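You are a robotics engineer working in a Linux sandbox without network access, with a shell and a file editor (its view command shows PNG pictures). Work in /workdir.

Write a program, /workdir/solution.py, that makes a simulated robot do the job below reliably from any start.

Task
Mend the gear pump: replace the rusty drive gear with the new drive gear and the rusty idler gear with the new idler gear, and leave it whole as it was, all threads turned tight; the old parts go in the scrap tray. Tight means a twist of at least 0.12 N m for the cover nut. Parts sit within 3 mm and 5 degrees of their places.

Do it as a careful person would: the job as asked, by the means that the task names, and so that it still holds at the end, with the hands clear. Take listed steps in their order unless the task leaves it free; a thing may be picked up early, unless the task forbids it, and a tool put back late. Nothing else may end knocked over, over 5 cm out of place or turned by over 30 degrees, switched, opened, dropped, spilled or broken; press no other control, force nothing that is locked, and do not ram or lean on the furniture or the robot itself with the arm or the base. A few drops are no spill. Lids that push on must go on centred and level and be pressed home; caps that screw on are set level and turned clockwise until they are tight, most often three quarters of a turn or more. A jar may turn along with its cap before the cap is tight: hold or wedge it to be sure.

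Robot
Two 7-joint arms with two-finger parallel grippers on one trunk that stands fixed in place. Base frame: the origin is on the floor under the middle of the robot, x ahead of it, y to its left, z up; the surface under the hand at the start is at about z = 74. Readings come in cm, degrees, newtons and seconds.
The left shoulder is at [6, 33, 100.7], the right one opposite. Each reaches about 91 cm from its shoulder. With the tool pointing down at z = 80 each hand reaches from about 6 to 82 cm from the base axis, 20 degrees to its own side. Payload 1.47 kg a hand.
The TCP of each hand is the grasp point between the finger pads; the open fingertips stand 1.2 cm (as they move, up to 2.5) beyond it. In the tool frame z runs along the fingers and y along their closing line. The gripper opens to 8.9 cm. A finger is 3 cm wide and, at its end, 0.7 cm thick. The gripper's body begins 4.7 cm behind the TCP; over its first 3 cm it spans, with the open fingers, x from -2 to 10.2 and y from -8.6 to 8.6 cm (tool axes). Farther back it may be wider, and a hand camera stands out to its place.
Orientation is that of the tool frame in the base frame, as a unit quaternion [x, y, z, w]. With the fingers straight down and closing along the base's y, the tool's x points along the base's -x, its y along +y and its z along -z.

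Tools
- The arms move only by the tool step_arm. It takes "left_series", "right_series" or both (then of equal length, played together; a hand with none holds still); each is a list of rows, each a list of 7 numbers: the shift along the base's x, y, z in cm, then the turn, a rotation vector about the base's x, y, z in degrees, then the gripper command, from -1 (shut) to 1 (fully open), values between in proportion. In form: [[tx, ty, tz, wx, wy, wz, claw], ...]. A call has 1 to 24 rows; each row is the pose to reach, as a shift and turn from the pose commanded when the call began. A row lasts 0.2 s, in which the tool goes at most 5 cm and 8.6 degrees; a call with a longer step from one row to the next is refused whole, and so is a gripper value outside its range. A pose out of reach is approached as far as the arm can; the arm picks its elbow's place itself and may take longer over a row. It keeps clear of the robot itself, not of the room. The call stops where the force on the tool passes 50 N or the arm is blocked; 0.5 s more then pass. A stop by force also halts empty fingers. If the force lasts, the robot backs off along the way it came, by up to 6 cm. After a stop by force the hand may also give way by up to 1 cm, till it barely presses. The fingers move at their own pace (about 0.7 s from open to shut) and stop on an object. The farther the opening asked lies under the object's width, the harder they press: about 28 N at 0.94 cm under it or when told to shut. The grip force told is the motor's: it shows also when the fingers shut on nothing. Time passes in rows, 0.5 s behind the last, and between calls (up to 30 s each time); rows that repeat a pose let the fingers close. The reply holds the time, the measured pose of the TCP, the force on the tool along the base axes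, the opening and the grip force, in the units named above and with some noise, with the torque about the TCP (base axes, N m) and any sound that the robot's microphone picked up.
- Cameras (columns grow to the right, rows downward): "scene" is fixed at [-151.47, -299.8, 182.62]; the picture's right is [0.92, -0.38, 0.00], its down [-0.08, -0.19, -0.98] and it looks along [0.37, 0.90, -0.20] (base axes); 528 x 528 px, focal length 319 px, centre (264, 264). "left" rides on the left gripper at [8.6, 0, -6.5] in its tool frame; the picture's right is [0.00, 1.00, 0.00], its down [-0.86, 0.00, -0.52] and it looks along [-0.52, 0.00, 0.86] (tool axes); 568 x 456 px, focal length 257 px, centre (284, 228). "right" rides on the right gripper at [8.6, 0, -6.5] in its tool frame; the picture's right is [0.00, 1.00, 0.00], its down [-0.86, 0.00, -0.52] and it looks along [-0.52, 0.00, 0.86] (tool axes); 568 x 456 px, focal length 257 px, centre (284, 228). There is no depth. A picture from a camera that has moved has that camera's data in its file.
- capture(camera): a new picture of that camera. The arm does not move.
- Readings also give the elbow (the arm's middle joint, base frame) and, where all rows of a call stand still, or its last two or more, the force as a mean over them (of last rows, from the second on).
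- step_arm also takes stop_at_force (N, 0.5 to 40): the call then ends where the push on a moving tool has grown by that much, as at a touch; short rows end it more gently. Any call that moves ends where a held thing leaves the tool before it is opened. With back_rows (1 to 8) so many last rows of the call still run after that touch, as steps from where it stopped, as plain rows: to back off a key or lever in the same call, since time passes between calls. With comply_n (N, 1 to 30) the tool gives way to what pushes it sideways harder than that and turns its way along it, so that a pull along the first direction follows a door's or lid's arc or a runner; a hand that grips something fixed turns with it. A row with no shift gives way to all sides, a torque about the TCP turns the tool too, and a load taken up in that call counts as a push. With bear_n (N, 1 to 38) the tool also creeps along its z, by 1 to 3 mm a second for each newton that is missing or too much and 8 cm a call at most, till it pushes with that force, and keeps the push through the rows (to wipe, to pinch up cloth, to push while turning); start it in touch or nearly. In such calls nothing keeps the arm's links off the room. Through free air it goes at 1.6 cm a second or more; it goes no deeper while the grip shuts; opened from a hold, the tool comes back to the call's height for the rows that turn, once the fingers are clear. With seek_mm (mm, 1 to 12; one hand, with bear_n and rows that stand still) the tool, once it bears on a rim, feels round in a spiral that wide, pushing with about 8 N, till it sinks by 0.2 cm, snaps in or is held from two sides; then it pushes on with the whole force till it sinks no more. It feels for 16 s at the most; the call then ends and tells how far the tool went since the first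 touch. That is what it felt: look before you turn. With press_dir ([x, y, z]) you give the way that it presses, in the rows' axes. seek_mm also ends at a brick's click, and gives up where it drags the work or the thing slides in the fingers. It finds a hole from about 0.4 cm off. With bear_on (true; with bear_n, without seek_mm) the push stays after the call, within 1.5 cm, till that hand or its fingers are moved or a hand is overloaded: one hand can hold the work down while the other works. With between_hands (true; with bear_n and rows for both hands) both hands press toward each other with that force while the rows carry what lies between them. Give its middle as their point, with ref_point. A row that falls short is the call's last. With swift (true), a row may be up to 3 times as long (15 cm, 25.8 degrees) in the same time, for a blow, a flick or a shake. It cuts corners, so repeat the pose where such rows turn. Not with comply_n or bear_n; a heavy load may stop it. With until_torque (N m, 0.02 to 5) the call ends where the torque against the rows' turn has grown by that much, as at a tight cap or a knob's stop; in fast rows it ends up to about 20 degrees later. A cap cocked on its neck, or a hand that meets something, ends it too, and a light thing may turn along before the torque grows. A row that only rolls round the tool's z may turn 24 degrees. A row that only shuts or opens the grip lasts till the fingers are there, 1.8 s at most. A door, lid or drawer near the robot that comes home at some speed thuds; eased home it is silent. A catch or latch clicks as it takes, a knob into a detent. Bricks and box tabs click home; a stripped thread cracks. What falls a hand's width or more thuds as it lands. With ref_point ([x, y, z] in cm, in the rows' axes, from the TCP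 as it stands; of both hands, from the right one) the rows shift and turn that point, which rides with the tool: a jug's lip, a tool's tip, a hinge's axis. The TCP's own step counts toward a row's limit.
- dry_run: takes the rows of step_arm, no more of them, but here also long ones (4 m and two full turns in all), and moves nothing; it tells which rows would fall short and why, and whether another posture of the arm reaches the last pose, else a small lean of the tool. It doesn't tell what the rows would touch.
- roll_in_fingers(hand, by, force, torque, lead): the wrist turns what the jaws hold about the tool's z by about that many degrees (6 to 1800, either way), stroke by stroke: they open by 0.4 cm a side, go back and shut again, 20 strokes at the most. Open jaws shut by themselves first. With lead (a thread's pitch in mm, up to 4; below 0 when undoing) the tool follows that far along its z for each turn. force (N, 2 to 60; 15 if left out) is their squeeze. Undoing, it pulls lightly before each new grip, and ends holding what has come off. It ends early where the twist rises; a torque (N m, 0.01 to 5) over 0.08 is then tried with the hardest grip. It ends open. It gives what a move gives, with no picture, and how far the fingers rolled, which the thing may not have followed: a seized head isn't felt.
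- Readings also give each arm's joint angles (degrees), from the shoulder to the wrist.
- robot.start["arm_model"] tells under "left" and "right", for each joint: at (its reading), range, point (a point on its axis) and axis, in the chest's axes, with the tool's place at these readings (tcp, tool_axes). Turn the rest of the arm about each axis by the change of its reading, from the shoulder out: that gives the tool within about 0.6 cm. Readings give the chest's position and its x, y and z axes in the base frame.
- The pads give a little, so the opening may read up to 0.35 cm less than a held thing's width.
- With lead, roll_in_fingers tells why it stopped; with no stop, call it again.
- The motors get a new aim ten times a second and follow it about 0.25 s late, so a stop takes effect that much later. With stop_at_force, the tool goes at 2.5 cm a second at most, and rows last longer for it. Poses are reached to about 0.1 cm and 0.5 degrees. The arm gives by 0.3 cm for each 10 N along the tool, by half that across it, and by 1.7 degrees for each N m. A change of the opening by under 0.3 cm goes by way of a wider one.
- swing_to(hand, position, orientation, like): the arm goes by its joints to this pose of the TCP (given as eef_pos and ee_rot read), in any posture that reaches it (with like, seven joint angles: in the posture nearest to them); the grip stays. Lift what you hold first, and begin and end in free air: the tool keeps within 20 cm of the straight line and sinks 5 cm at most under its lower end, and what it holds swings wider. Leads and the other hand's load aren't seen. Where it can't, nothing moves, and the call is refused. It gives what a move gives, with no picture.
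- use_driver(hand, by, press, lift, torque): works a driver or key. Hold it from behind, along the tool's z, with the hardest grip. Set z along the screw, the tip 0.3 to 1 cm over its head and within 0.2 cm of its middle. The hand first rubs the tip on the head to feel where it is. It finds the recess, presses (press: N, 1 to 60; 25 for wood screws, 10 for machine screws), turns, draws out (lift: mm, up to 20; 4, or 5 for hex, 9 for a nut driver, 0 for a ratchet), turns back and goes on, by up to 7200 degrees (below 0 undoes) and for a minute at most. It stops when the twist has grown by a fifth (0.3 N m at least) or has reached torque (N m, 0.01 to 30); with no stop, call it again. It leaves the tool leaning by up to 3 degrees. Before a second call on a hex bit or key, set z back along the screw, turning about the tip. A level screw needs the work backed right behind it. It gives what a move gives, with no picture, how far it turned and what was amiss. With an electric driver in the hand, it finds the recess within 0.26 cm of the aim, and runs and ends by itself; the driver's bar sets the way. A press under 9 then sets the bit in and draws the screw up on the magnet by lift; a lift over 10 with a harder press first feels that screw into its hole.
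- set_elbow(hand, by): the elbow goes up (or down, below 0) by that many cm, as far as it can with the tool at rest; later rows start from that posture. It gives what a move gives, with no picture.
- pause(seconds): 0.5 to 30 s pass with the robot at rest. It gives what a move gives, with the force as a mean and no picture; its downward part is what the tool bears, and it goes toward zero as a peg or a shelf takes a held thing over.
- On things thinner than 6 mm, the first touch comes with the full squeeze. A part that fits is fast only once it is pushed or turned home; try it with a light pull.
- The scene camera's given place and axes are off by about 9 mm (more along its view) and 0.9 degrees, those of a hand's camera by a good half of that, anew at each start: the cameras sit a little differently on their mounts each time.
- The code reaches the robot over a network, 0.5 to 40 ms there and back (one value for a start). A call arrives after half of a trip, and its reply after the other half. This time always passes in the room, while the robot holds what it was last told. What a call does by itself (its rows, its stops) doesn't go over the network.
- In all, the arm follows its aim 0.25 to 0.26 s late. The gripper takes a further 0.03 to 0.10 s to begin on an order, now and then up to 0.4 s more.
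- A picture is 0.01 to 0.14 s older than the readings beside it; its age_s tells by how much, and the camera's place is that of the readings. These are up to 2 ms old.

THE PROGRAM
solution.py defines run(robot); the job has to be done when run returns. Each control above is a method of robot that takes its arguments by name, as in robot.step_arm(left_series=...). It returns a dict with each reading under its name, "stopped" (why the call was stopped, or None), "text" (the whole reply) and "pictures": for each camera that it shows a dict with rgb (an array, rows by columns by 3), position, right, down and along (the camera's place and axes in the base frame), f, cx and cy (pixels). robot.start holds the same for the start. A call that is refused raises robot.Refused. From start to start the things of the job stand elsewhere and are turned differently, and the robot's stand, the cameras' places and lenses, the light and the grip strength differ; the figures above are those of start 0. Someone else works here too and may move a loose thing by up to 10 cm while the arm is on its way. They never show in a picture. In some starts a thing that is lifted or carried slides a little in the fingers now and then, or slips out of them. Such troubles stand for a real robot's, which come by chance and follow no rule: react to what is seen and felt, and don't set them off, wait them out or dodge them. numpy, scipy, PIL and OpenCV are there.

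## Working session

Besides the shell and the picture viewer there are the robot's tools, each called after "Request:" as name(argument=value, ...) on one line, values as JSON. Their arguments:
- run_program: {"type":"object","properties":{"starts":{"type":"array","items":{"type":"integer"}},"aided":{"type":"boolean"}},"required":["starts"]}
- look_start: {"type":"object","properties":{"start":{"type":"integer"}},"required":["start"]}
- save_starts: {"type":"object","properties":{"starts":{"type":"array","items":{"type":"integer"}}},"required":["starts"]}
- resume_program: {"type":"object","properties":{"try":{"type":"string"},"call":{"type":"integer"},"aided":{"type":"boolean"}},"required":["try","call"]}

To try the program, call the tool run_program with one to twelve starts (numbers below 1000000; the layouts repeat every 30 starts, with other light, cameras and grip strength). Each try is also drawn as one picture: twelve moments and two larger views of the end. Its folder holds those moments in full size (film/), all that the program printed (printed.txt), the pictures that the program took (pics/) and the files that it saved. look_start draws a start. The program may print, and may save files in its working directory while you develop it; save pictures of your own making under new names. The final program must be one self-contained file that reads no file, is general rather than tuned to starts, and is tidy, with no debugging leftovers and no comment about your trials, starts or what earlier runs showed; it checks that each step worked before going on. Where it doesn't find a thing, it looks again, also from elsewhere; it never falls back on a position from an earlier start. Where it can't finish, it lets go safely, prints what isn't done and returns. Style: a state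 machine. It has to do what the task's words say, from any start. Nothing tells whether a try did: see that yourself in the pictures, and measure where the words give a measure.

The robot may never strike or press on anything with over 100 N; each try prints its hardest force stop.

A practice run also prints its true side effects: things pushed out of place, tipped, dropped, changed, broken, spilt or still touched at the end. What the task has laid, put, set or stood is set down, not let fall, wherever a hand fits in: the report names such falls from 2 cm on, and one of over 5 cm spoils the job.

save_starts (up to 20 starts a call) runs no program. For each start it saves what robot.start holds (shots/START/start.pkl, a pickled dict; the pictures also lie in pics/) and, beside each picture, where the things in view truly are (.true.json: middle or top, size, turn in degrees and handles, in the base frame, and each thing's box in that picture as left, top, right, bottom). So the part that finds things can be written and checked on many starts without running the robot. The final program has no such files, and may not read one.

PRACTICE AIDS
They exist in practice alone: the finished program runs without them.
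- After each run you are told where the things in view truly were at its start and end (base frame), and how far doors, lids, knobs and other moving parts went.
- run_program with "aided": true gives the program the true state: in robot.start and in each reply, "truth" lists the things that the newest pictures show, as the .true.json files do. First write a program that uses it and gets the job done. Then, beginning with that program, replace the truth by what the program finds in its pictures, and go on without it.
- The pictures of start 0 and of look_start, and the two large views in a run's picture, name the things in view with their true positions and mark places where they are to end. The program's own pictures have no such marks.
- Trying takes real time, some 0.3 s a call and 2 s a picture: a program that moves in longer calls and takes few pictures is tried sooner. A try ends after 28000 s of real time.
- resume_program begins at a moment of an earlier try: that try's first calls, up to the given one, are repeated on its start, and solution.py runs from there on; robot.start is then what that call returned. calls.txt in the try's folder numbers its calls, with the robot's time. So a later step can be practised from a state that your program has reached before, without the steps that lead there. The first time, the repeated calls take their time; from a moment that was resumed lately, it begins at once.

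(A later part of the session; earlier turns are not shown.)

```bash
cd /workdir/dev; cat p3_find.py p4_hand.py
```

```text
# ----------------------------------------------------------- finding things

def search(model, views, starts, radius, step, blur, others=(), plane=(X, Y)):
    """Slide the model over a grid round each start pose; the best pose for each, best first."""
    span = np.arange(-round(radius / step), round(radius / step) + 1) * step
    grid = np.array([(x, y) for x in span for y in span if np.hypot(x, y) <= radius + 1e-6]) @ np.array(plane)
    found = []
    for start in starts:
        total = np.zeros(len(grid))
        for view in views:
            points, _, normals = view.outline(model, start, others)
            thin = slice(None, None, 1 + len(points) // 160)
            to_camera = inv(view.camera)
            local = apply(to_camera @ start, points[thin]).astype(np.float32)
            uv = view.pixels(local + (grid @ to_camera[:3, :3].T).astype(np.float32)[:, None])
            maps = view.responses(blur)
            u, v = (np.rint(uv[..., k]).clip(0, maps.shape[2 - k] - 1).astype(int) for k in (0, 1))
            bins = np.rint(np.arctan2(normals[thin, 1], normals[thin, 0]) / np.pi * view.BINS).astype(int)
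            total += maps[bins % view.BINS, v, u].sum(1, np.float32) * thin.step / np.sqrt(len(points) + 20)
        found.append((total.max(), shifted(start, grid[total.argmax()])))
    return [p for _, p in sorted(found, key=lambda f: -f[0])]


def home_in(model, views, starts, radius, slack=LEVEL):
    """Search a large thing coarsely, then finely; returns its pose and the agreement."""
    found = []
    for rough in search(model, views, starts, radius, 0.8, 3.5)[:3]:
        near = [nudged(rough, np.r_[0, 0, 0, Z * a]) for a in (-6, -3, 0, 3, 6)]
        found.append(fit(model, views, search(model, views, near, 1.5, 0.3, 2.0)[0], slack, (6, 4, 3, 2, 2)))
    return max(found, key=lambda f: f[1])


def find_pump(view, level):
    """Poses for the pump, from green patches that have bench round them, each with a score."""
    green = cv2.morphologyEx(((view.purple < -0.2) & ~view.wood & (view.open_sky > 0)).astype(np.uint8),
                             cv2.MORPH_OPEN, np.ones((2, 2)))
    _, _, stats, middles = cv2.connectedComponentsWithStats(green)
    ring = np.c_[circle(11.0), np.zeros(36)]
    found, tried = [], []
    for k in 1 + np.argsort(-stats[1:, cv2.CC_STAT_AREA])[:30]:
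        spot = view.cast(middles[k], level + 3.5) - Z * 3.5
        among_wood = sample(view.wood.astype(np.uint8), view.project(spot + ring)).mean()
        if among_wood > 0.35 and len(tried) < 4 and all(flat_distance(spot, s) > 4 for s in tried):
            tried.append(spot)
            starts = [pose(spot + Z * z, rot(Z * yaw)) for yaw in range(0, 360, 15) for z in (-0.6, 0.6)]
            where, score = home_in(MODELS["pump"], [view], starts, 6.5, (1, 1, 0.5, 0.5, 0.5, 10))
            found.append((pose(np.r_[where[:2, 3], level], rot(Z * heading(where[:3, 0]))), score))
    return found


def find_fixture(name, views, centre, radius):
    """Find the tray, the rack or the leaflet; returns its pose and the agreement."""
    yaws, tilt = (range(-42, 43, 6), -63) if name == "leaflet" else (range(-90, 90, 9), 0)
    return home_in(MODELS[name], views, [pose(centre, rot(Z * yaw) @ rot(Y * tilt)) for yaw in yaws], radius)


BENCH_X, BENCH_Y = np.arange(20, 95, 0.5), np.arange(-55, 55, 0.5)


def bench_grid(level):
    return np.stack([*np.meshgrid(BENCH_X, BENCH_Y, indexing="ij"), np.full((len(BENCH_X), len(BENCH_Y)), level)], -1)


def bench_cells(points):
    cells = np.rint((points[..., :2] - (BENCH_X[0], BENCH_Y[0])) / 0.5).astype(int)
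    return cells.clip(0, (len(BENCH_X) - 1, len(BENCH_Y) - 1))


def bare_bench(views, level):
    """For each cell of the bench grid, how far the pictures show bare wood all round it."""
    grid = bench_grid(level)
    bare = np.any([sample(ndimage.binary_erosion(v.wood, iterations=2).astype(np.uint8), v.project(grid))
                   for v in views], axis=0)
    return 0.5 * ndimage.distance_transform_edt(np.pad(bare, 1))[1:-1, 1:-1]


def inland(bare):
    """For each cell of the bench grid, how far it is from the bench's edge; 0 off the bench."""
    regions, _ = ndimage.label(bare > 1.0)
    cells = np.argwhere(regions == 1 + np.bincount(regions.ravel(), minlength=2)[1:].argmax())
    top = cv2.fillConvexPoly(np.zeros(bare.shape, np.uint8), hull(cells[:, ::-1]).astype(np.int32), 1)
    return 0.5 * ndimage.distance_transform_edt(top)


def strangers(views, known, level, bench):
    """Spots on the bench where a small thing shows that isn't one of the known ones, plainest first."""
    grid, masks = bench_grid(level), []
    for view in views:
        pixels = np.dstack(np.indices(view.open_sky.shape)[::-1])
        cells = bench_cells(view.cast(pixels, level))
        sees = (view.open_sky > 0) & ~view.covered(known, 3) & (bench[cells[..., 0], cells[..., 1]] > 0)
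        odd = cv2.morphologyEx((sees & ~view.plain).astype(np.uint8), cv2.MORPH_OPEN, np.ones((2, 2)))
        _, labels, stats, middles = cv2.connectedComponentsWithStats(odd)
        scale = np.linalg.norm(view.cast(middles, level + 3) - view.camera[:3, 3], axis=1) / view.focal
        small = (stats[:, 2:4].max(1) * scale < 18) & (scale < 0.25)
        sees &= (odd == 0) | small[labels]
        masks.append(np.dstack([sees & (odd > 0), sees]).astype(np.float32))
    strength = np.zeros(grid.shape[:2])
    for height in (1.0, 2.2, 3.6, 4.8):
        total = sum(sample(m, v.project(grid + Z * height)) for v, m in zip(views, masks))
        odd, seen = np.moveaxis(cv2.GaussianBlur(total, (0, 0), 1.8), 2, 0)
        strength = np.maximum(strength, odd / (seen + 1.5) * (bench > 0))
    peaks = np.argwhere((strength == ndimage.maximum_filter(strength, 13)) & (strength > 0.15))
    spots = []
    for i, j in sorted(peaks, key=lambda p: -strength[tuple(p)]):
        if all(flat_distance(grid[i, j], s) > 3 for s in spots):
            spots.append(grid[i, j])
    return spots


def resting(model, turn, spot):
    """The pose of a part so turned that rests on the level of the spot."""
    return pose(spot - Z * (model.corners @ turn[2]).min(), turn)


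def evidence(model, views, placed, others):
    """How much more the pictures confirm of a part's edges than chance would."""
    total = 0.0
    for view in views:
        _, uv, normals = view.outline(model, placed, others)
        offset, quality = view.nearest_edges(uv, normals, 2.5)
        total += (quality * np.exp(-0.5 * (offset / 1.3) ** 2) - 0.3 * view.usable(uv)).sum()
    return total


def settle(model, views, rough, spins, others):
    """Refine a roughly known pose in any attitude; returns the pose and the agreement."""
    near = [nudged(spun(rough, spin), np.r_[0, 0, 0, Z * a]) for a in (-5, 0, 5) for spin in spins]
    return fit(model, views, search(model, views, near, 0.6, 0.15, 1.3, others)[0], others=others)


def find_gear(views, spot, radius, others):
    """Search a gear near a spot, standing, leaning or lying; returns its kind, its pose and the agreement."""
    core = MODELS["gear"]
    standing = [pose(spot + Z * GEAR_FOOT, rot(Z * phase)) for phase in range(0, 30, 6)]
    lying = [pose(spot + Z * height, rot(Z * yaw) @ rot(Y * tilt) @ rot(Z * 15))
             for tilt, height, end in ((58, 2.2, 360), (73, 2.2, 360), (90, 2.0, 180)) for yaw in range(0, end, 15)]
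    found = [fit(core, views, p, LEVEL, others=others) for p in search(core, views, standing, radius, 0.2, 1.3)[:2]]
    found += [settle(core, views, p, (-10, 0, 10), others) for p in search(core, views, lying, radius, 0.3, 1.6)[:8]]
    best = max(found, key=lambda f: f[1])[0]
    stands = best[2, 2] > 0.99
    ways = []
    for kind in GEAR_TOP:
        for start in [best] if stands else [best, best @ pose(turn=rot(Y * 180))]:
            place, score = fit(MODELS[kind], views, start, LEVEL if stands else FREE, (2, 2, 1.5), others)
            sunk = max(0.0, spot[2] - 0.3 - apply(place, MODELS[kind].corners)[:, 2].min())
            ways.append((evidence(MODELS[kind], views, place, others) - 100 * sunk, kind, place, score))
    return max(ways, key=lambda way: way[0])[1:]


def looks_rusty(views, gear):
    """Whether the gear at this pose is redder than the bench, as rust is and bright steel isn't."""
    body = apply(gear, [(x, y, z) for x, y in circle(0.5, corners=8) for z in (-2, -0.7, 0, 0.7, 2)])
    redness = [sample(view.purple, uv)[view.usable(uv)] - np.median(view.purple[view.wood])
               for view in views for uv in [view.project(body)]]
    return np.median(np.concatenate(redness)) > 0.18


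def find_nut(views, spot, radius, others):
    """Search a nut near a spot, upright or on its side; returns its pose and the agreement."""
    model = MODELS["nut"]
    upright = [pose(spot, rot(Z * yaw)) for yaw in range(0, 60, 10)]
    on_side = [resting(model, rot(Z * yaw) @ rot(X * 90), spot) for yaw in range(0, 180, 10)]
    starts = [p for ways in (upright, on_side) for p in search(model, views, ways, radius, 0.15, 1.3, others)[:3]]
    return max((fit(model, views, p, LEVEL, others=others) for p in starts), key=lambda f: f[1])


def spot_flat(model, views, spot, radius, others):
    """The level pose near a spot in which the plate or the cover best explains the edges of no other thing."""
    rest = [view.apart_from(others) for view in views]
    rough = search(model, rest, [pose(spot, rot(Z * yaw)) for yaw in range(0, 180, 8)], radius, 0.6, 3.0)
    return max((home_in(model, rest, [p], 0.8) for p in rough[:5]), key=lambda f: f[1])[0]


def find_flat(model, views, spot, radius, others):
    """Search the plate or the cover near a spot, lying flat or propped up; returns its pose and the agreement."""
    level = spot_flat(model, views, spot, radius, others)
    flat = fit(model, views, level, LEVEL, others=others)
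    tilted = [resting(model, level[:3, :3] @ rot(compass(toward) * 8), level[:3, 3]) for toward in range(0, 360, 90)]
    found = [fit(model, views, p, FREE, (6, 5, 4, 3, 2, 2, 1.5), others) for p in tilted]
    if max(score for _, score in found + [flat]) < 0.45:
        found.append(find_cocked(model, views, [level], others))
    propped = [f for f in found if apply(f[0], model.corners)[:, 2].max() > level[2, 3] + model.corners[:, 2].max() + 0.5]
    return max([flat] + propped, key=lambda f: f[1] + 0.04 * (f is flat))


def seal_is_at_drive_end(views, cover):
    """Whether a cover at this pose has its dark shaft seal, and not its plain boss, over the drive gear."""
    rings = [apply(cover, np.c_[circle(0.8, 0, y, 12), np.full(12, COVER_H + 0.4)]) for y in (BORE_Y, -BORE_Y)]
    drive, idler = (np.median([sample(view.smooth, view.project(ring)) for view in views]) for ring in rings)
    return drive < idler


def find_cocked(model, views, places, others):
    """Search a part that lies tilted over one of these poses; returns its pose and the agreement."""
    tilts = [np.zeros(3)] + [compass(toward) * tilt for tilt in (10, 22) for toward in range(0, 360, 45)]
    starts = [nudged(place, np.r_[Z * height, tilt]) for place in places for tilt in tilts for height in range(6)]
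    rough = search(model, views, starts, 4.0, 0.35, 2.0, others)[:8]
    return max((settle(model, views, p, (-5, 0, 5), others) for p in rough), key=lambda f: f[1])


def calibrate(views, pump):
    """Work out a camera's mount from pictures of the closed pump; returns the pump's pose and the agreement."""
    model, mount = MODELS["pump"], views[0].mount
    slack = np.array([0.5, 0.5, 0.8, 1, 1, 1, 1, 1, 0.3, 0.01, 0.01, 5])
    corners = np.array([(x, y, z) for x in (-3, 3) for y in (-7, 7) for z in (0, 8)], float)
    mount.error = np.eye(4)

    def place(q, view):
        return view.camera @ inv(view.camera @ nudged(np.eye(4), q[:6])) @ nudged(pump, q[6:])

    seen = []
    for view in views:
        starts = search(model, [view], [shifted(pump, Z * z) for z in (-1.2, -0.6, 0, 0.6, 1.2)], 2.0, 0.2, 2.0)
        looks, _ = max((fit(model, [view], p, reaches=(6, 4, 3, 2, 2)) for p in starts[:3]), key=lambda f: f[1])
        seen.append(view.project(apply(looks, corners)))

    def misses(q):
        return np.r_[np.ravel([v.project(apply(place(q, v), corners)) - uv for v, uv in zip(views, seen)]), q / slack]

    first = least_squares(misses, np.zeros(12), loss="cauchy").x
    q, score = adjust(model, views, place, slack, (4, 3, 2, 2, 1.5, 1.5), first=first)
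    mount.error = nudged(np.eye(4), q[:6])
    return nudged(pump, q[6:]), score

# ------------------------------------------------------------------- motion

DOWN = np.diag([-1.0, 1.0, -1.0])
FULL_OPENING = 8.9
ARM_LENGTH, WRIST_BACK, WRIST_ASIDE = 64.8, 24.7, 7.6
TWIST_LIMIT, LEAN_LIMIT = 150.0, 64.0
ROW_SHIFT, ROW_TURN, ROW_ROLL = 4.5, 8.0, 23.0


class Trouble(Exception):
    """A step did not work out; the state machine looks again and decides what to do."""


def leaning(toward, angle):
    """The rotation vector that points the fingers so many degrees toward a level direction."""
    return np.cross(unit([toward[0], toward[1], 0.0]), Z) * angle


def backed(tool, distance):
    return shifted(tool, -distance * tool[:3, 2])


def lifted(p, height):
    return shifted(p, Z * height)


def shares(count):
    """The ends of so many equal steps from 0 to 1."""
    count = max(1, int(np.ceil(count - 1e-6)))
    return np.arange(1, count + 1) / count


def difference(goal, p):
    """The shift and turn that take a pose to a goal."""
    return np.r_[goal[:3, 3] - p[:3, 3], rotvec(goal @ inv(p))]


def nearest_on_way(poses, tool):
    way = [nudged(a, difference(b, a) * f) for a, b in zip(poses, poses[1:]) for f in (0, *shares(20))]
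    return min(way, key=lambda p: np.linalg.norm(difference(tool, p) * (1, 1, 1, 0.1, 0.1, 0.1)))


@lru_cache(maxsize=None)
def hand_points(opening):
    """Points all over the fingers, the gripper's body, its camera and the wrist, in the tool's frame."""
    mix = shares(4)[:, None, None, None]
    fingers = [(block[:, None] * mix + block[None] * (1 - mix)).reshape(-1, 3) for block in finger_blocks(opening)]
    span = 6.3 + 0.26 * opening
    body = np.mgrid[-2:2:3j, -span:span:11j, -7.7:-4.7:2j].reshape(3, -1).T
    camera = np.mgrid[3:10.4:6j, -2.6:2.6:4j, -10:-4.7:3j].reshape(3, -1).T
    plug = np.mgrid[-5.6:-3:2j, -1.9:1.9:3j, -11.5:-7.8:2j].reshape(3, -1).T
    wrist = np.array([(x, y, z) for x, y in circle(4.8, corners=16) for z in np.arange(-9, -27, -2.5)])
    points = np.vstack([*fingers, body, camera, plug, wrist])
    return points[np.unique(np.round(points / 0.45), axis=0, return_index=True)[1]]


class Hand:
    """One arm with its gripper and camera.

    Its twist is the roll of the tool from the middle of the wrist's range, where the camera
    points away from the shoulder.
    """

    def __init__(self, robot, side, readings):
        self.robot, self.side, self.readings = robot, side, readings
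        self.sign = 1 if side == "left" else -1
        self.shoulder = np.array([6.0, 33.0 * self.sign, 0.0]) + readings["chest position"]
        self.mount = Mount()
        self.aim, self.asked, self.settled = self.tool, self.opening, True
        self.part, self.grip, self.deliveries = None, None, 0
        self.parked, self.adrift, self.view = False, False, None

    def read(self, name):
        return np.array(self.readings[f"{self.side}_{name}"], float)

    @property
    def tool(self):
        return pose(self.read("eef_pos"), Rotation.from_quat(self.read("ee_rot")).as_matrix())

    @property
    def opening(self):
        return float(self.read("opening"))

    @property
    def force(self):
        """The force on the tool, as a mean where the last call gave one."""
        return self.read("mean force" if f"{self.side}_mean force" in self.readings else "contact_force")

    def note(self, reply):
        self.readings.update(reply)

    def check_load(self, way=()):
        """Notice a part that has left the fingers; it will have done so about two rows back along the way."""
        if self.part and self.opening < self.grip.width - 0.6:
            part, self.part, way = self.part, None, [*way, self.tool]
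            row = np.argmin([self.miss(p)[0] for p in way[:-1]] or [0])
            part.pose, part.where = way[max(0, row - 2)] @ part.pose, "lost"
            raise Trouble(f"the {part.name} slipped out of the fingers")

    def rest(self):
        if not self.settled:
            self.note(self.robot.pause(seconds=0.5))
            self.settled = True
            self.check_load()

    def look(self):
        self.rest()
        self.view = View(self.robot.capture(camera=self.side)["pictures"][self.side], self.mount, self.opening)
        return self.view

    def shape(self, opening):
        """Points on the hand and on what it holds, in the tool's frame."""
        if self.part:
            return np.vstack([hand_points(self.grip.width), apply(self.part.pose, self.part.model.corners)])
        return hand_points(round(opening, 1))

    def posed(self, place, twist, lean=(0, 0, 0)):
        """The tool at a place with a twist, leaning from straight down by a level rotation vector."""
        return pose(place, rot(lean) @ rot(Z * (heading(place - self.shoulder) + 180 + twist)) @ DOWN)

    def twist_and_lean(self, tool):
        lean = swing(-Z, tool[:3, 2])
        yaw = heading((lean.T @ tool[:3, :3] @ DOWN)[:, 0])
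        return wrap(yaw - 180 - heading(tool[:3, 3] - self.shoulder)), rotvec(lean)

    def spare_reach(self, tool):
        """How much farther the arm could stretch at this pose."""
        axis, out = tool[:3, 2], tool[:3, 3] - WRIST_BACK * tool[:3, 2] - self.shoulder
        return ARM_LENGTH - np.linalg.norm(out - WRIST_ASIDE * unit(out - (out @ axis) * axis))

    def strain(self, *tools):
        """How awkward it is to go from here to these poses; infinite if they are out of reach."""
        twist, lean = self.twist_and_lean(tools[0])
        spare = min(self.spare_reach(tool) for tool in tools)
        if abs(twist) > TWIST_LIMIT or spare < 0.5 or np.linalg.norm(lean) > LEAN_LIMIT:
            return np.inf
        turn = abs(twist - self.twist_and_lean(self.aim)[0])
        camera_under = max(0.0, -tools[0][2, 0])
        stretched_or_folded = max(0.0, 4 - spare, spare - 34)
        return turn / 300 + (twist / 200) ** 2 + lean @ lean / 40 ** 2 + 3 * camera_under + 0.4 * stretched_or_folded

    def serves(self, place):
        """Whether the hand can work at this pose with its fingers straight down."""
        return flat_distance(place[:3, 3], self.shoulder) < 66

    def path(self, *stations):
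        """Poses a row apart along straight lines between stations, with the wrist within its range."""
        poses = []
        for start, goal in zip(stations, stations[1:]):
            (twist, lean0), (twist1, lean1) = self.twist_and_lean(start), self.twist_and_lean(goal)
            turn, shift = twist1 - twist, goal[:3, 3] - start[:3, 3]
            if np.linalg.norm(rotvec(goal @ inv(start))) < 20:
                turn = wrap(turn)

            def at(share, rolled):
                return self.posed(start[:3, 3] + shift * share, twist + rolled, lean0 + (lean1 - lean0) * share)

            for count in range(len(shares(np.linalg.norm(shift) / ROW_SHIFT)), 99):
                gliding = np.clip(turn, -4.0 * count, 4.0 * count)
                leg = [at(f, gliding * f) for f in (0, *shares(count))]
                if all(np.linalg.norm(rotvec(b @ inv(a))) < ROW_TURN for a, b in zip(leg, leg[1:])):
                    break
            roll, middle = turn - gliding, count // 2
            rolling = [spun(leg[middle], -roll * f) for f in shares(abs(roll) / ROW_ROLL) if roll]
            poses += leg[1:middle + 1] + rolling + [spun(p, -roll) for p in leg[middle + 1:]]
        return poses

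    def rows(self, poses, openings=None):
        rows, turn = [], np.zeros(3)
        for p, opening in zip(poses, openings or [self.asked] * len(poses)):
            short = rotvec(p @ inv(self.aim))
            turn = min(short, short - 360 * unit(short), key=lambda t: np.linalg.norm(t - turn))
            claw = np.clip(2 * opening / FULL_OPENING - 1, -1, 1)
            rows.append([float(v) for v in (*(p[:3, 3] - self.aim[:3, 3]), *turn, claw)])
        return rows

    def miss(self, goal):
        return np.linalg.norm(goal[:3, 3] - self.tool[:3, 3]), np.linalg.norm(rotvec(goal @ inv(self.tool)))

    def send(self, poses, openings=None, **options):
        """Play up to 24 poses as rows; returns why the call was stopped, or None."""
        reply = self.robot.step_arm(**{f"{self.side}_series": self.rows(poses, openings)}, **options)
        self.note(reply)
        self.asked = openings[-1] if openings else self.asked
        way, (off, askew) = [self.aim, *poses], self.miss(poses[-1])
        astray = reply["stopped"] or (off > 0.3 or askew > 0.9 if self.adrift else off > 0.7 or askew > 3)
        if not astray:
            self.aim = poses[-1]
        elif "row's line" in (reply["stopped"] or ""):
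            self.aim = nearest_on_way(way, self.tool)
        else:
            self.aim = self.tool
        self.settled = len(poses) > 2 and all(np.allclose(p, poses[-1]) for p in poses[-3:]) and not astray
        self.parked = False
        self.check_load(way)
        return reply["stopped"]

    def can_follow(self, poses):
        sparse = poses[::-1][::1 + len(poses) // 24][::-1]
        return "every row is in reach" in self.robot.dry_run(**{f"{self.side}_series": self.rows(sparse)})

    def move(self, *stations):
        """Go along straight lines through free air."""
        poses = self.path(self.aim, *stations)
        while poses:
            batch, poses = poses[:24], poses[24:]
            stopped = self.send(batch)
            off, askew = self.miss(batch[-1])
            if stopped or not self.adrift and (off > 0.9 or askew > 4):
                raise Trouble(f"the {self.side} hand fell {off:.1f} cm and {askew:.0f} degrees short ({stopped})")
        self.adrift = False

    def raise_elbow(self):
        """Bring the elbow back up if it has swung out sideways."""
        _, lift, swivel = np.sin(np.radians(self.read("joint angles")[:3]))
        if abs(lift * swivel) > 0.3:
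            self.note(self.robot.set_elbow(hand=self.side, by=15))
            self.check_load()

    def untangle(self, goal):
        """Go to a pose high in free air by the joints, into the plain elbow-up posture."""
        like = [-self.sign * heading(goal[:3, 3] - self.shoulder), 15, 0, 100, 0, 70,
                self.sign * self.twist_and_lean(goal)[0]]
        try:
            self.note(self.robot.swing_to(hand=self.side, position=goal[:3, 3].tolist(), like=[float(j) for j in like],
                                          orientation=Rotation.from_matrix(goal[:3, :3]).as_quat().tolist()))
        except self.robot.Refused:
            return self.move(goal)
        self.aim = goal if self.miss(goal)[0] < 0.7 else self.tool
        self.settled = self.parked = False
        self.check_load()

    def feel(self, goal, force, pace=0.3):
        """Go slowly to a pose, pace cm a row; returns whether something was touched on the way."""
        step = difference(goal, self.aim)
        count = max(np.linalg.norm(step[:3]) / pace, np.linalg.norm(step[3:]) / ROW_TURN)
        poses = [nudged(self.aim, step * f) for f in shares(count)]
        return any(self.send(poses[k:k + 24], stop_at_force=force) for k in range(0, len(poses), 24))

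    def seek(self, force):
        """Press the held part down and feel round until it sinks. That leaves the arm's own aim in doubt."""
        self.send([self.aim] * 2, bear_n=force, seek_mm=4, press_dir=[0, 0, -1])
        self.aim, self.adrift = self.tool, True

    def set_fingers(self, opening):
        self.send([self.aim] * 2, [opening] * 2)

    def take(self, part, grip, lying):
        """Shut the fingers on a part that lies at a pose."""
        self.set_fingers(0.0)
        if abs(self.opening - grip.width) > 0.35:
            found = self.opening
            self.set_fingers(grip.clear)
            raise Trouble(f"the fingers shut to {found:.1f} cm on the {part.name}, not to {grip.width:.1f}")
        left_free_by_pads = difference(inv(self.tool) @ lying, inv(grip.tool)) * (1, 0, 1, 0, 1, 0)
        part.pose, part.where = nudged(inv(grip.tool), left_free_by_pads), "hand"
        self.part, self.grip, self.deliveries = part, grip, 0

    def release(self, where):
        part, self.part = self.part, None
        part.pose, part.where = self.tool @ part.pose, where
        self.set_fingers(self.grip.clear)
```

```bash
cd /workdir/dev; cat p5_scene.py; cat dbg.py; cat lg.sh; cat tr.py tv.py
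```

```text
# ---------------------------------------------------------------- the scene

CRUISE_Z = 13.5
Grip = namedtuple("Grip", "tool pinch width clear cost mounts")


def make_grip(height, yaw, lean, width, depth, cost=0.0, mounts=True):
    """A grip in a part's frame: the fingertips reach by depth past a point on the part's axis."""
    tool = backed(pose(Z * height, rot(Z * yaw) @ rot(Y * lean) @ DOWN), fingertip(width) - depth)
    return Grip(tool, Z * height, width, width + 1.5, cost, mounts)


@lru_cache(maxsize=None)
def grips(kind):
    """The ways to hold a part. After one that doesn't let it be mounted, it is set down and gripped anew."""
    if kind in ("plate", "cover"):
        return [make_grip(height, yaw, 0, FLANGE_W, 0, cost)
                for yaw in (90, 270) for height, cost in ((0.17, 0.0), (0.45, 4.0))]
    if kind == "nut":
        by_top = [make_grip(0.35 + np.sin(np.radians(abs(lean))), yaw, lean, NUT_FLATS, 0, abs(lean) / 8)
                  for yaw in range(0, 360, 60) for lean in range(-30, 31, 15)]
        across = [make_grip(1.7, yaw, lean, 1.85, 0.62, 6.0, False) for yaw in range(30, 360, 60) for lean in (-75, 75)]
        return by_top + across
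    floor = TEETH_H / 2 + (0.5 if kind == "drive" else 0.3)
    by_top = [make_grip(floor + np.abs(compass(lean)) @ (0.8, 1.2, 0), yaw, lean, 2 * SHAFT_R, 0.8, abs(lean) / 20)
              for yaw in range(0, 360, 15) for lean in range(-45, 46, 15)]
    across = [make_grip(height, yaw, lean, width, depth, cost + 4 * (lean != 60), False)
              for height, width, depth, cost in ((-0.3, 4.0, 1.2, 1.0), (-2.6, 2 * SHAFT_R, 0.9, 2.5))
              for yaw in range(15, 360, 30) for lean in (60, 75, 90, 105, 120, -75, -90, -105, -120)]
    return by_top + across


class Part:
    """A loose part. Its pose is in the base frame, or in the tool's frame while a hand holds it.

    It is in one of these: pump, stud (a nut not yet tight), bench (set aside), tray, loose, hand or lost.
    """

    def __init__(self, name, kind, seat, fitted=True):
        self.name, self.kind, self.model, self.seat = name, kind, MODELS[kind], seat
        self.pose, self.where = (seat, "pump") if fitted else (None, "lost")
        self.is_gear, self.is_flat = kind in GEAR_TOP, kind in ("plate", "cover")
        self.is_rusty = self.is_gear and fitted
        self.least_agreement = 0.29 if self.is_gear else 0.35 if self.is_flat else 0.4
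        self.missed = 0

    def spins(self, place):
        """A pose turned about the part's axis in small steps: through a tooth, a face, or a few degrees."""
        step = 5 if self.is_gear else 2 if self.is_flat else 10
        return [spun(place, step * k) for k in (0, 1, -1, 2, -2, 3)]

    def turns(self, tilt):
        """The ways to hold the part with its axis so far from upright, when the tool only pitches and yaws."""
        level = DOWN @ self.pose[:3, :3]
        ways = [swing(level[:, 2], rot(Y * angle) @ Z) @ level for angle in {tilt, -tilt}]
        ways = [way for way in ways if angle_between(way @ self.pose[2, :3], -Z) < LEAN_LIMIT]
        return [rot(Z * yaw) @ way for way in ways for yaw in range(0, 360, 30)]


class Scene:
    """What is known of the bench and the things on it."""
    NEAR = 2.0

    def __init__(self):
        self.level = 74.0
        self.pump, self.fixtures, self.parts, self.bare, self.inland = None, {}, [], None, None

    def set_pump(self, pump):
        """Lay out the parts of the closed pump, and the two new gears that are yet to be found."""
        self.pump, self.level = pump, pump[2, 3]
        self.nuts = [Part("cover nut", "nut", pump @ pose((0, y, LID_Z))) for y in (STUD_Y, -STUD_Y)]
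        self.cover = Part("pump cover", "cover", pump @ pose(Z * (DECK_Z + PLATE_H)))
        self.plate = Part("wear plate", "plate", pump @ pose(Z * DECK_Z))
        seats = {"drive": pump @ pose((0, BORE_Y, DECK_Z - TEETH_H / 2)),
                 "idler": pump @ pose((0, -BORE_Y, DECK_Z - TEETH_H / 2), rot(Z * 15))}
        self.rusty = [Part(f"rusty {kind} gear", kind, seat) for kind, seat in seats.items()]
        self.new = [Part(f"new {kind} gear", kind, seat, fitted=False) for kind, seat in seats.items()]
        self.parts = [*self.nuts, self.cover, self.plate, *self.rusty, *self.new]

    def placed(self, without=None):
        return [p for p in self.parts if p is not without and p.where not in ("hand", "lost")]

    def things(self, without=None):
        """The model and pose of all that stands on the bench."""
        return ([(MODELS["body"], self.pump)] * (self.pump is not None)
                + [(MODELS[name], where) for name, where in self.fixtures.items()]
                + [(p.model, p.pose) for p in self.placed(without)])

    def gaps(self, shape, tools):
        """How near a shape comes to the bench and to each thing, over some poses of the tool."""
        points = np.vstack([apply(tool, shape) for tool in tools])
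        return np.array([min(points[:, 2].min() - self.level, self.NEAR)]
                        + [model.gap(apply(inv(where), points), self.NEAR) for model, where in self.things()])

    def crowding(self, shape, tools):
        """A cost for coming near things; infinite for touching one."""
        gaps = self.gaps(shape, tools)
        return np.inf if gaps.min() < 0.08 else (0.5 / (gaps + 0.25) - 0.5 / (self.NEAR + 0.25)).sum()

    def rise_to_cruise(self, shape, tool):
        """How far the tool has to go up to be over all that stands on the bench, but for the leaflet."""
        return max(0.0, self.level + CRUISE_Z - apply(tool, shape)[:, 2].min())

    def over_pump(self, spot, margin=0.0):
        return bool((np.abs(apply(inv(self.pump), spot)[:2]) < np.add((5.0, 8.5), margin)).all())

    def room_in_tray(self, points):
        """How far the points are inside the tray's walls."""
        return ((6.1, 8.6) - np.abs(apply(inv(self.fixtures["tray"]), points)[:, :2]).max(0)).min()

    def floors(self, spot, radius):
        """The heights of the level surfaces near a spot, on which a fallen part may lie."""
        heights = [0.0]
        if self.over_pump(spot, radius):
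            heights += [1.0, DECK_Z + PLATE_H * (self.plate.where == "pump") + COVER_H * (self.cover.where == "pump")]
        for name, height in (("tray", TRAY_FLOOR), ("rack", 3.5)):
            if MODELS[name].gap(apply(inv(self.fixtures[name]), [spot + Z * 0.2]), radius) < radius / 2:
                heights.append(height)
        return heights

    def could_rest(self, part, place):
        """Whether a small part at this pose would lie on something, and not inside a fixture."""
        inside = any(MODELS[name].gap(apply(inv(where), [place[:3, 3]]), 1.0) < -MODELS[name].margin
                     for name, where in self.fixtures.items())
        return self.gaps(part.model.corners, [place]).min() < 0.6 and not inside

    def whereabouts(self, part):
        """What it means for the job that a part has been found in its present pose."""
        off = inv(part.seat) @ part.pose
        if np.hypot(*off[:2, 3]) < 0.45 and off[2, 2] > 0.99 and off[2, 3] < (1.15 if part.kind == "nut" else 0.4):
            return "stud" if part.kind == "nut" else "pump"
        inside = self.room_in_tray(apply(part.pose, part.model.corners)) > -0.3
        return "tray" if part.is_rusty and inside else "loose"

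    def seats(self, part):
        """The poses in which a part fits. An idler's teeth have to go between those of the drive gear."""
        if part.is_flat:
            return [part.seat]
        mesh = -heading(self.new[0].pose[:3, 0]) + heading(self.pump[:3, 0]) if part.kind == "idler" else 0.0
        return [spun(part.seat, mesh + angle) for angle in range(0, 360, 30)]

    def free_places(self, part, turn, shoulders):
        """The best few poses with this turn for a part on bare bench within reach, each with a cost."""
        grid, free = bench_grid(self.level), (self.bare > 0).astype(np.uint8)
        for model, where in self.things():
            cv2.fillConvexPoly(free, hull(bench_cells(apply(where, model.corners))[:, ::-1]).astype(np.int32), 0)
        for gear in self.placed():
            if gear.is_gear and gear.where == "loose":
                free[np.linalg.norm((grid - gear.pose[:3, 3])[..., :2], axis=2) < (4 if gear.pose[2, 2] > 0.9 else 7)] = 0
        clear = 0.5 * ndimage.distance_transform_edt(free)
        roomy = clear[::3, ::3] > 2.5
        spots, inland = grid[::3, ::3][roomy], self.inland[::3, ::3][roomy]
        cells = bench_cells(spots[:, None] + part.model.corners @ turn.T)
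        room = clear[cells[..., 0], cells[..., 1]].min(1)
        reach = np.array([np.linalg.norm((spots - shoulder)[:, :2], axis=1) for shoulder in shoulders])
        costs = (np.linalg.norm(spots - self.pump[:3, 3], axis=1) / 8 - room.clip(0, 6 if part.is_flat else 8)
                 + (reach.max(0) - 55).clip(0) / 3 + (36 - reach.min(0)).clip(0) / 2
                 + (20 - inland).clip(0) / (10 if part.is_flat else 3))
        return [(costs[k], resting(part.model, turn, spots[k])) for k in np.argsort(costs)
                if room[k] > 2.5 and reach[:, k].max() < 65][:12:4]

    def tray_places(self, gear, turn):
        """The best few poses with this turn for a gear on the tray's floor, each with a cost.

        The first gear leaves room for the second.
        """
        tray, places = self.fixtures["tray"], []
        near = [p for p in self.placed() if flat_distance(p.pose[:3, 3], tray[:3, 3]) < 15]
        floor = np.array([(x, y, TRAY_FLOOR) for x in np.arange(-3, 3.1, 1.5) for y in np.arange(-5.6, 5.7, 1.4)])
        for spot in apply(tray, floor):
            place = resting(gear.model, turn, spot)
            fallen = np.vstack([apply(p, gear.model.corners) for p in (place, laid_flat(place))])
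            walls = self.room_in_tray(fallen)
            if walls > 0.4:
                room = min([walls] + [p.model.gap(apply(inv(p.pose), fallen), 4) - 0.3 for p in near])
                apart = np.linalg.norm(apply(tray, floor)[:, None, :2] - fallen[:, :2], axis=2).min(1)
                left = np.minimum(apart, ((6.1, 8.6) - np.abs(floor[:, :2])).min(1)).max()
                selfish = 3 * max(0.0, 4.2 - left) * all(p.where != "tray" for p in near)
                places.append((1 / max(room, 0.2) + 4 * max(0.0, 0.2 - room) + selfish, place))
        return sorted(places, key=lambda p: p[0])[:2]


def laid_flat(place):
    return pose(place[:3, 3], swing(place[:3, 2], place[:3, 2] * (1, 1, 0)) @ place[:3, :3])

# ---- dev harness
import pickle as _pk, time as _tm, base64 as _b64, zlib as _zl, traceback as _tb, builtins as _bi, resource as _rs
np.set_printoptions(suppress=True,precision=2,linewidth=200)
_T0=_tm.time(); _LOG=open('log.txt','w'); _G={'calls':0,'time':0,'pics':0,'truth':None,'job':None}
def log(*a): _LOG.write(f"[{_G['calls']:3d} t{_G['time']:6.1f} r{_tm.time()-_T0:4.0f}] "+' '.join(map(str,a))+'\n'); _LOG.flush()
def print(*a): log('PRINT',*a); _bi.print(f"t{_G['time']}",*a)
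def pv(P): return f"{P[:3,3]} {rotvec(P).round(1)}"
class _Proxy:
    def __init__(s,r): s._r=r; s.start=r.start; s.Refused=r.Refused
    def __getattr__(s,n):
        f=getattr(s._r,n)
        def g(**k):
            if n=='step_arm' and len(k)==1 and globals().get('SLIP'):
                (key,rows),=k.items(); H=getattr(_G['job'],key[:-7])
                if H.part and _G.get('fresh') and len(rows)>2 and _G.get('state') in('set_aside','scrap','mount'):
                    _G['fresh']=False; rng=_G.setdefault('rng',np.random.default_rng(int(abs(s.start['left_eef_pos'][0])*100)+globals().get('SEED',0)))
                    if rng.random()<SLIP.get(H.part.kind,0) and _G.get('nslip',{}).get(id(H.part),0)<2:
                        _G.setdefault('nslip',{}); _G['nslip'][id(H.part)]=_G['nslip'].get(id(H.part),0)+1
                        at=min(int(rng.integers(0,len(rows))),21); rows=(rows+rows[-1:]*2)[:at+3]
                        rows=[r[:6]+[-1 if i<at else 2*(H.grip.width+1.0)/8.9-1] for i,r in enumerate(rows)]
                        log('INJECT',H.part.name,'row',at,'of',len(k[key])); f(**{key:rows}); _G['calls']+=2
                        r=f(**{key:[[0,0,0,0,0,0,-1]]*2}); r['stopped']='injected'; _G['time']=r['time']; return r
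            try: r=f(**k)
            except s.Refused as e:
                log('REFUSED',n,e); raise
            finally: _G['calls']+=1
            if n=='dry_run':
                if 'every row is in reach' not in r: log('   dry',str(r)[:160])
                return r
            _G['time']=r.get('time',_G['time'])
            if n=='capture':
                _G['truth']=r.get('truth'); return r
            side=k.get('hand') or ('left' if 'left_series' in k else 'right' if 'right_series' in k else None)
            if side:
                o={a:b for a,b in k.items() if 'series' not in a and a not in('hand','like','position','orientation')}
                snd=[f'{a}={b}' for a,b in r.items() if 'sound' in a or 'heard' in a]
                log(f"   {n[:5]} {side[0]} n{len(k.get(side+'_series',[]))}",o or '',np.array(r[side+'_eef_pos']),'F',r.get(side+'_mean force',r[side+'_contact_force']),'T',r[side+'_wrist_torque'],'op',r[side+'_opening'],r[side+'_gripper_force'],'j',np.round(r[side+'_joint angles']).astype(int).tolist(),(r['stopped'] or '').replace('the force on the tool changed by as much as was asked; the commanded pose now','FORCE;')[:150],*snd)
            if 'seek_mm' in k: log('   TEXT',r['text'][:400].replace('\n',' | '))
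            return r
        return g
def _wrap(cls,name,after):
    f=getattr(cls,name)
    def g(s,*a,**k):
        r=f(s,*a,**k); after(s,r,*a,**k); return r
    g.__name__=name; setattr(cls,name,g)
_look=Hand.look
def _look2(s):
    v=_look(s); _G['pics']+=1; v.n=_G['pics']; j=_G['job']
    pic={'rgb':v.rgb,'f':v.focal,'cx':v.centre[0]+.5,'cy':v.centre[1]+.5,'position':v.reported[:3,3],'right':v.reported[:3,0],'down':v.reported[:3,1],'along':v.reported[:3,2]}
    _pk.dump({'pic':pic,'cam':s.side,'opening':v.opening,'truth':_G['truth'],'mount':s.mount.error,'pump':j.scene.pump,'fixtures':dict(j.scene.fixtures),'level':j.scene.level,'parts':[(p.name,p.kind,p.where,p.pose) for p in j.scene.parts]},open(f"v{v.n:03d}.pkl",'wb'))
    log('  LOOK',v.n,s.side,'aim-tool',difference(s.aim,s.tool)); return v
Hand.look=_look2
def _truth(name):
    return ' | '.join(f"{t['centre']} y{t['yaw']} t{t['tilt']}" for t in (_G['truth'] or []) if t['name']==name)
_bf=best_fit
def best_fit(model,views,starts,slack,others=(),held=False):
    t=_tm.time(); r=_bf(model,views,starts,slack,others,held); part=_G['job'].part
    P=views[0].tool@r[0] if held else r[0]; c=(model.corners[:,2].min()+model.corners[:,2].max())/2
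    log('  REFIT',part.name,'held' if held else 'seated' if slack is SEATED else '','score %.2f'%r[1],'change',(r[0]-starts[0])[:3,3],rotvec(r[0]@inv(starts[0])).round(1),'mid',apply(P,[0,0,c]),'y%.1f t%.1f'%(heading(P[:3,0]),angle_between(P[:3,2],Z)),'TRUE',_truth(part.name),'%.1fs'%(_tm.time()-t))
    return r
_wrap(Repair,'load_has_slid',lambda s,r,h: r and log('  SLID'))
_wrap(Repair,'tray_has_moved',lambda s,r,h: log('  TRAY moved',r,pv(s.scene.fixtures['tray']),'TRUE',_truth('scrap tray')))
_wrap(Repair,'examine',lambda s,r,spot,rad,w: log('  EXAMINE',spot,rad,r,[(p.name,p.where) for p in w]))
_wrap(Repair,'reach_for',lambda s,r,part,*a: log('  GRIP',r[0].side,'width',r[1].width,'mounts',r[1].mounts,'lean in part %.0f'%angle_between(r[1].tool[:3,2],-Z),'twist,lean',*np.round([(t:=r[0].twist_and_lean(r[0].aim))[0],np.linalg.norm(t[1])]),'gaps',s.scene.gaps(hand_points(r[1].clear),[part.pose@r[1].tool]).min().round(2)))
_wrap(Repair,'carry_over',lambda s,r,h,pl: log('  PLACE',r[:3,3],'tilt %.0f'%angle_between(r[:3,2],Z),'twist,lean',*np.round([(t:=h.twist_and_lean(h.aim))[0],np.linalg.norm(t[1])]),'cam %.1f'%h.aim[2,0]))
_wrap(Hand,'take',lambda *a: _G.update(fresh=True))
def _wrapf(name,fmt):
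    f=globals()[name]
    def g(*a,**k):
        t=_tm.time(); r=f(*a,**k); log('  '+name.upper(),fmt(r,*a),'%.1fs'%(_tm.time()-t)); return r
    globals()[name]=g
_wrapf('calibrate',lambda r,views,p:f"{pv(r[0])} score {r[1]:.2f} mount {pv(views[0].mount.error)}")
_wrapf('find_fixture',lambda r,name,*a:f"{name} {pv(r[0])} {r[1]:.2f}")
_wrapf('strangers',lambda r,*a:[p[:2].tolist() for p in r])
_wrapf('find_gear',lambda r,*a:f"{r[0]} {r[1][:3,3]} axis {r[1][:3,2]} {r[2]:.2f} TRUE {_truth(_G['job'].part.name if _G['job'].jobs else 'new '+r[0]+' gear')}")
for _n in ('find_flat','find_nut','find_cocked'): _wrapf(_n,lambda r,*a:f"{pv(r[0])} {r[1]:.2f} TRUE {_truth(_G['job'].part.name)}")
_wrapf('looks_rusty',lambda r,*a:r)
_wrapf('find_pump',lambda r,*a:[(p[:2,3].round(1).tolist(),round(s,2)) for p,s in r])
def _dump(j,name):
    sc=j.scene; ix=lambda p: None if p is None else sc.parts.index(p)
    if j.jobs is None: return
    d={'state':name,'pump':sc.pump,'fixtures':sc.fixtures,'bare':np.minimum(sc.bare*10,255).astype(np.uint8),'parts':[{k:v for k,v in vars(p).items() if k!='model'} for p in sc.parts],'jobs':[(ix(p),g) for p,g in j.jobs],'pics':_G['pics'],'calls':_G['calls'],
       'hands':[{'error':h.mount.error,'aim':h.aim,'asked':h.asked,'part':ix(h.part),'grip':tuple(h.grip) if h.grip else None,'parked':h.parked,'deliveries':h.deliveries} for h in j.hands],'readings':{k:v for k,v in j.left.readings.items() if k not in('pictures','truth','text')}}
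    open(f"s{_G['calls']:04d}_{name}.b64",'w').write(_b64.b64encode(_zl.compress(_pk.dumps(d))).decode())
def _restore(robot,blob):
    d=_pk.loads(_zl.decompress(_b64.b64decode(blob))); j=Repair.__new__(Repair); j.robot=robot; j.scene=sc=Scene(); j.views=[]; j.setbacks=0; j.skipped=[]; j.dice=np.random.default_rng(0)
    rd=d['readings']; j.hands=j.left,j.right=[Hand(robot,s,rd) for s in('left','right')]
    sc.set_pump(d['pump']); sc.fixtures=d['fixtures']; sc.bare=d['bare']/10; sc.inland=inland(sc.bare)
    for p,v in zip(sc.parts,d['parts']):
        vars(p).update({k:x for k,x in v.items() if k in('pose','where','seat')})
        if p in sc.new and p.where=='bench': p.where='loose'
    j.jobs=[(sc.parts[i],g) for i,g in d['jobs']]; _G['pics']=d['pics']; _G['calls']=d['calls']
    for h,v in zip(j.hands,d['hands']):
        h.mount.error=v['error']; h.mount.known=True; h.aim=v['aim']; h.asked=v['asked']; h.parked=v['parked']; h.settled=False; h.deliveries=v.get('deliveries',1)
        h.part=None if v['part'] is None else sc.parts[v['part']]; h.grip=Grip(*v['grip']) if v['grip'] else None
    return j,d['state']
def _state(name):
    f=getattr(Repair,name)
    def g(s):
        _G['state']=name
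        if name!='choose':
            log('STATE',name,s.part.name if s.jobs else '','rss',_rs.getrusage(_rs.RUSAGE_SELF).ru_maxrss>>10); _dump(s,name)
            if _tm.time()-_T0>globals().get('LIMIT',4000): log('TIME LIMIT'); return None
            if globals().get('STOP') and STOP(s,name): return None
        try: return f(s)
        except Trouble: raise
        except Exception: log(_tb.format_exc()); raise
    g.__name__=name; setattr(Repair,name,g)
for _n in 'find_pump calibrate survey hunt choose pick_up set_aside scrap mount unscrew tighten hand_over recover inspect finish give_up'.split():
    if hasattr(Repair,_n): _state(_n)
def run(robot):
    robot=_Proxy(robot)
    if globals().get('BLOB'): j,st=_restore(robot,BLOB)
    else: j,st=Repair(robot),'find_pump'
    _G['job']=j
    if globals().get('SCRIPT'): return SCRIPT(j)
    j.run(getattr(j,st))
#!/bin/bash
# lg.sh run from_call to_call [width]
awk -v a=$2 -v b=$3 '{s=substr($0,2); n=s+0; if ($0 !~ /^\[/ || (n>=a && n<=b)) print}' /workdir/runs/$1/log.txt | sed -e 's/; the commanded pose is now the measured one//; s/stop_at_force/saf/' | cut -c1-${4:-220}
import pickle,glob,os,json,time,sys
D=os.path.dirname(os.path.abspath(__file__))
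exec(open(D+'/tv.py').read())
for f in ['p4_hand.py','p5_scene.py','p6_job.py']: exec(compile(open(D+'/'+f).read(),f,'exec'))
def rv(run,n):
    f=f'/workdir/runs/{run}/v{n:03d}.pkl'; s=pickle.load(open(f,'rb')); m=Mount(); m.error=s['mount']; m.known=True
    v=lv(f,m); v.s=s; return v
def known(v,without=(),hand=True):
    s=v.s; K=[(MODELS['body'],s['pump'])]+[(MODELS[n],P) for n,P in s['fixtures'].items()]
    for n,k,w,P in s['parts']:
        if n in without or w=='lost': continue
        if w=='hand':
            if hand: K.append((MODELS[k],v.tool@P))
        else: K.append((MODELS[k],P))
    return K
def tru(v,name): return [t for t in v.truth or [] if name in t['name']]
def raw(v,at=None,size=200,sc=2.5):
    im=cv2.resize(v.rgb[:,:,::-1],None,fx=sc,fy=sc,interpolation=cv2.INTER_CUBIC)
    if at is not None: im=cv2.getRectSubPix(im,(int(size*sc),)*2,tuple(map(float,v.project(np.array(at,float))*sc)))
    cv2.putText(im,v.name,(5,18),0,0.6,(0,255,255),2); return im
import pickle,glob,os,json,time,sys
D=os.path.dirname(os.path.abspath(__file__))
for f in ['p0_head.py','p1_models.py','p2_vision.py','p3_find.py']:
    if os.path.exists(D+'/'+f): exec(compile(open(D+'/'+f).read(),f,'exec'))
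np.set_printoptions(suppress=True,precision=3,linewidth=160)
def lv(f,mount):
    s=pickle.load(open(f,'rb'))
    v=View(s['pic'],mount,s['opening'] if 'opening' in s else s['last'][s['cam']+'_opening']); v.name=f.split('/')[-1][:-4]; v.truth=s.get('truth'); v.hand=s['cam']
    return v
def draw(v,items=(),sc=2,crop=None,mask=True,text=''):
    im=cv2.resize(v.rgb[:,:,::-1],None,fx=sc,fy=sc,interpolation=cv2.INTER_CUBIC)
    if mask:
        cs,_=cv2.findContours(cv2.resize(v.open_sky,None,fx=sc,fy=sc,interpolation=cv2.INTER_NEAREST),cv2.RETR_LIST,cv2.CHAIN_APPROX_NONE)
        cv2.drawContours(im,cs,-1,(255,0,255),1)
    c=None
    for m,P in items:
        _,uv,n=v.outline(m,P)
        if not len(uv): continue
        off,q=v.nearest_edges(uv,n,2.0)
        c=(uv.min(0)+uv.max(0))/2
        for p,o,qq in zip(uv,off,q):
            cv2.circle(im,tuple(np.round((p+0.5)*sc-0.5).astype(int).clip(-9999,9999).tolist()),1,(0,255,0) if qq>0.3 and abs(o)<1 else (0,0,255),-1)
    if crop and c is not None: im=cv2.getRectSubPix(im,(int(crop*sc),int(crop*sc)),tuple(map(float,c.clip(0,[567,455])*sc)))
    cv2.putText(im,getattr(v,'name','')+' '+text,(5,18),0,0.6,(0,255,255),2)
    return im
def sheet(ims,cols,out='/workdir/v/a.png'):
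    H=max(i.shape[0] for i in ims);W=max(i.shape[1] for i in ims)
    ims=[cv2.copyMakeBorder(i,0,H-i.shape[0],0,W-i.shape[1],0) for i in ims]
    while len(ims)%cols: ims.append(ims[0]*0)
    cv2.imwrite(out,np.vstack([np.hstack(ims[i:i+cols]) for i in range(0,len(ims),cols)]))
def pv(P): return np.r_[P[:3,3],rotvec(P)]
def load(s,names=None):
    cal=pickle.load(open(D+'/cal.pkl','rb')); M={}
    for side in 'LR':
        M[side]=Mount(); M[side].error=cal[s,side]; M[side].known=True
    V={}
    for f in sorted(glob.glob(f'{D}/../runs/008_start{s}/*[0-9].pkl')):
        n=f.split('/')[-1][:-4]
        if names and n not in names: continue
        V[n]=lv(f,M[pickle.load(open(f,'rb'))['cam'][0].upper()])
    st=pickle.load(open(f'{D}/../runs/008_start{s}/start.pkl','rb'))
    for side in ('left','right'):
        v=View(st['pictures'][side],M[side[0].upper()],8.9); v.name='s'+side[0].upper(); V[v.name]=v
    T=pickle.load(open(f'{D}/../runs/008_start{s}/truth.pkl','rb'))
    return V,T
def ortho(v,frame,xr,yr,ppc=30):
    xs=np.arange(xr[0],xr[1],1/ppc); ys=np.arange(yr[0],yr[1],1/ppc)
    g=np.stack([*np.meshgrid(xs,ys,indexing='ij'),np.zeros((len(xs),len(ys)))],-1)
    im=sample(v.rgb[:,:,::-1].copy(),v.project(apply(frame,g))).copy()
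    for x in range(int(np.ceil(xr[0])),int(xr[1])+1):
        for y in range(int(np.ceil(yr[0])),int(yr[1])+1):
            cv2.circle(im,(int((y-yr[0])*ppc),int((x-xr[0])*ppc)),2 if x%5==0 and y%5==0 else 1,(255,0,0) if x and y else (0,255,255),-1)
    return im
```

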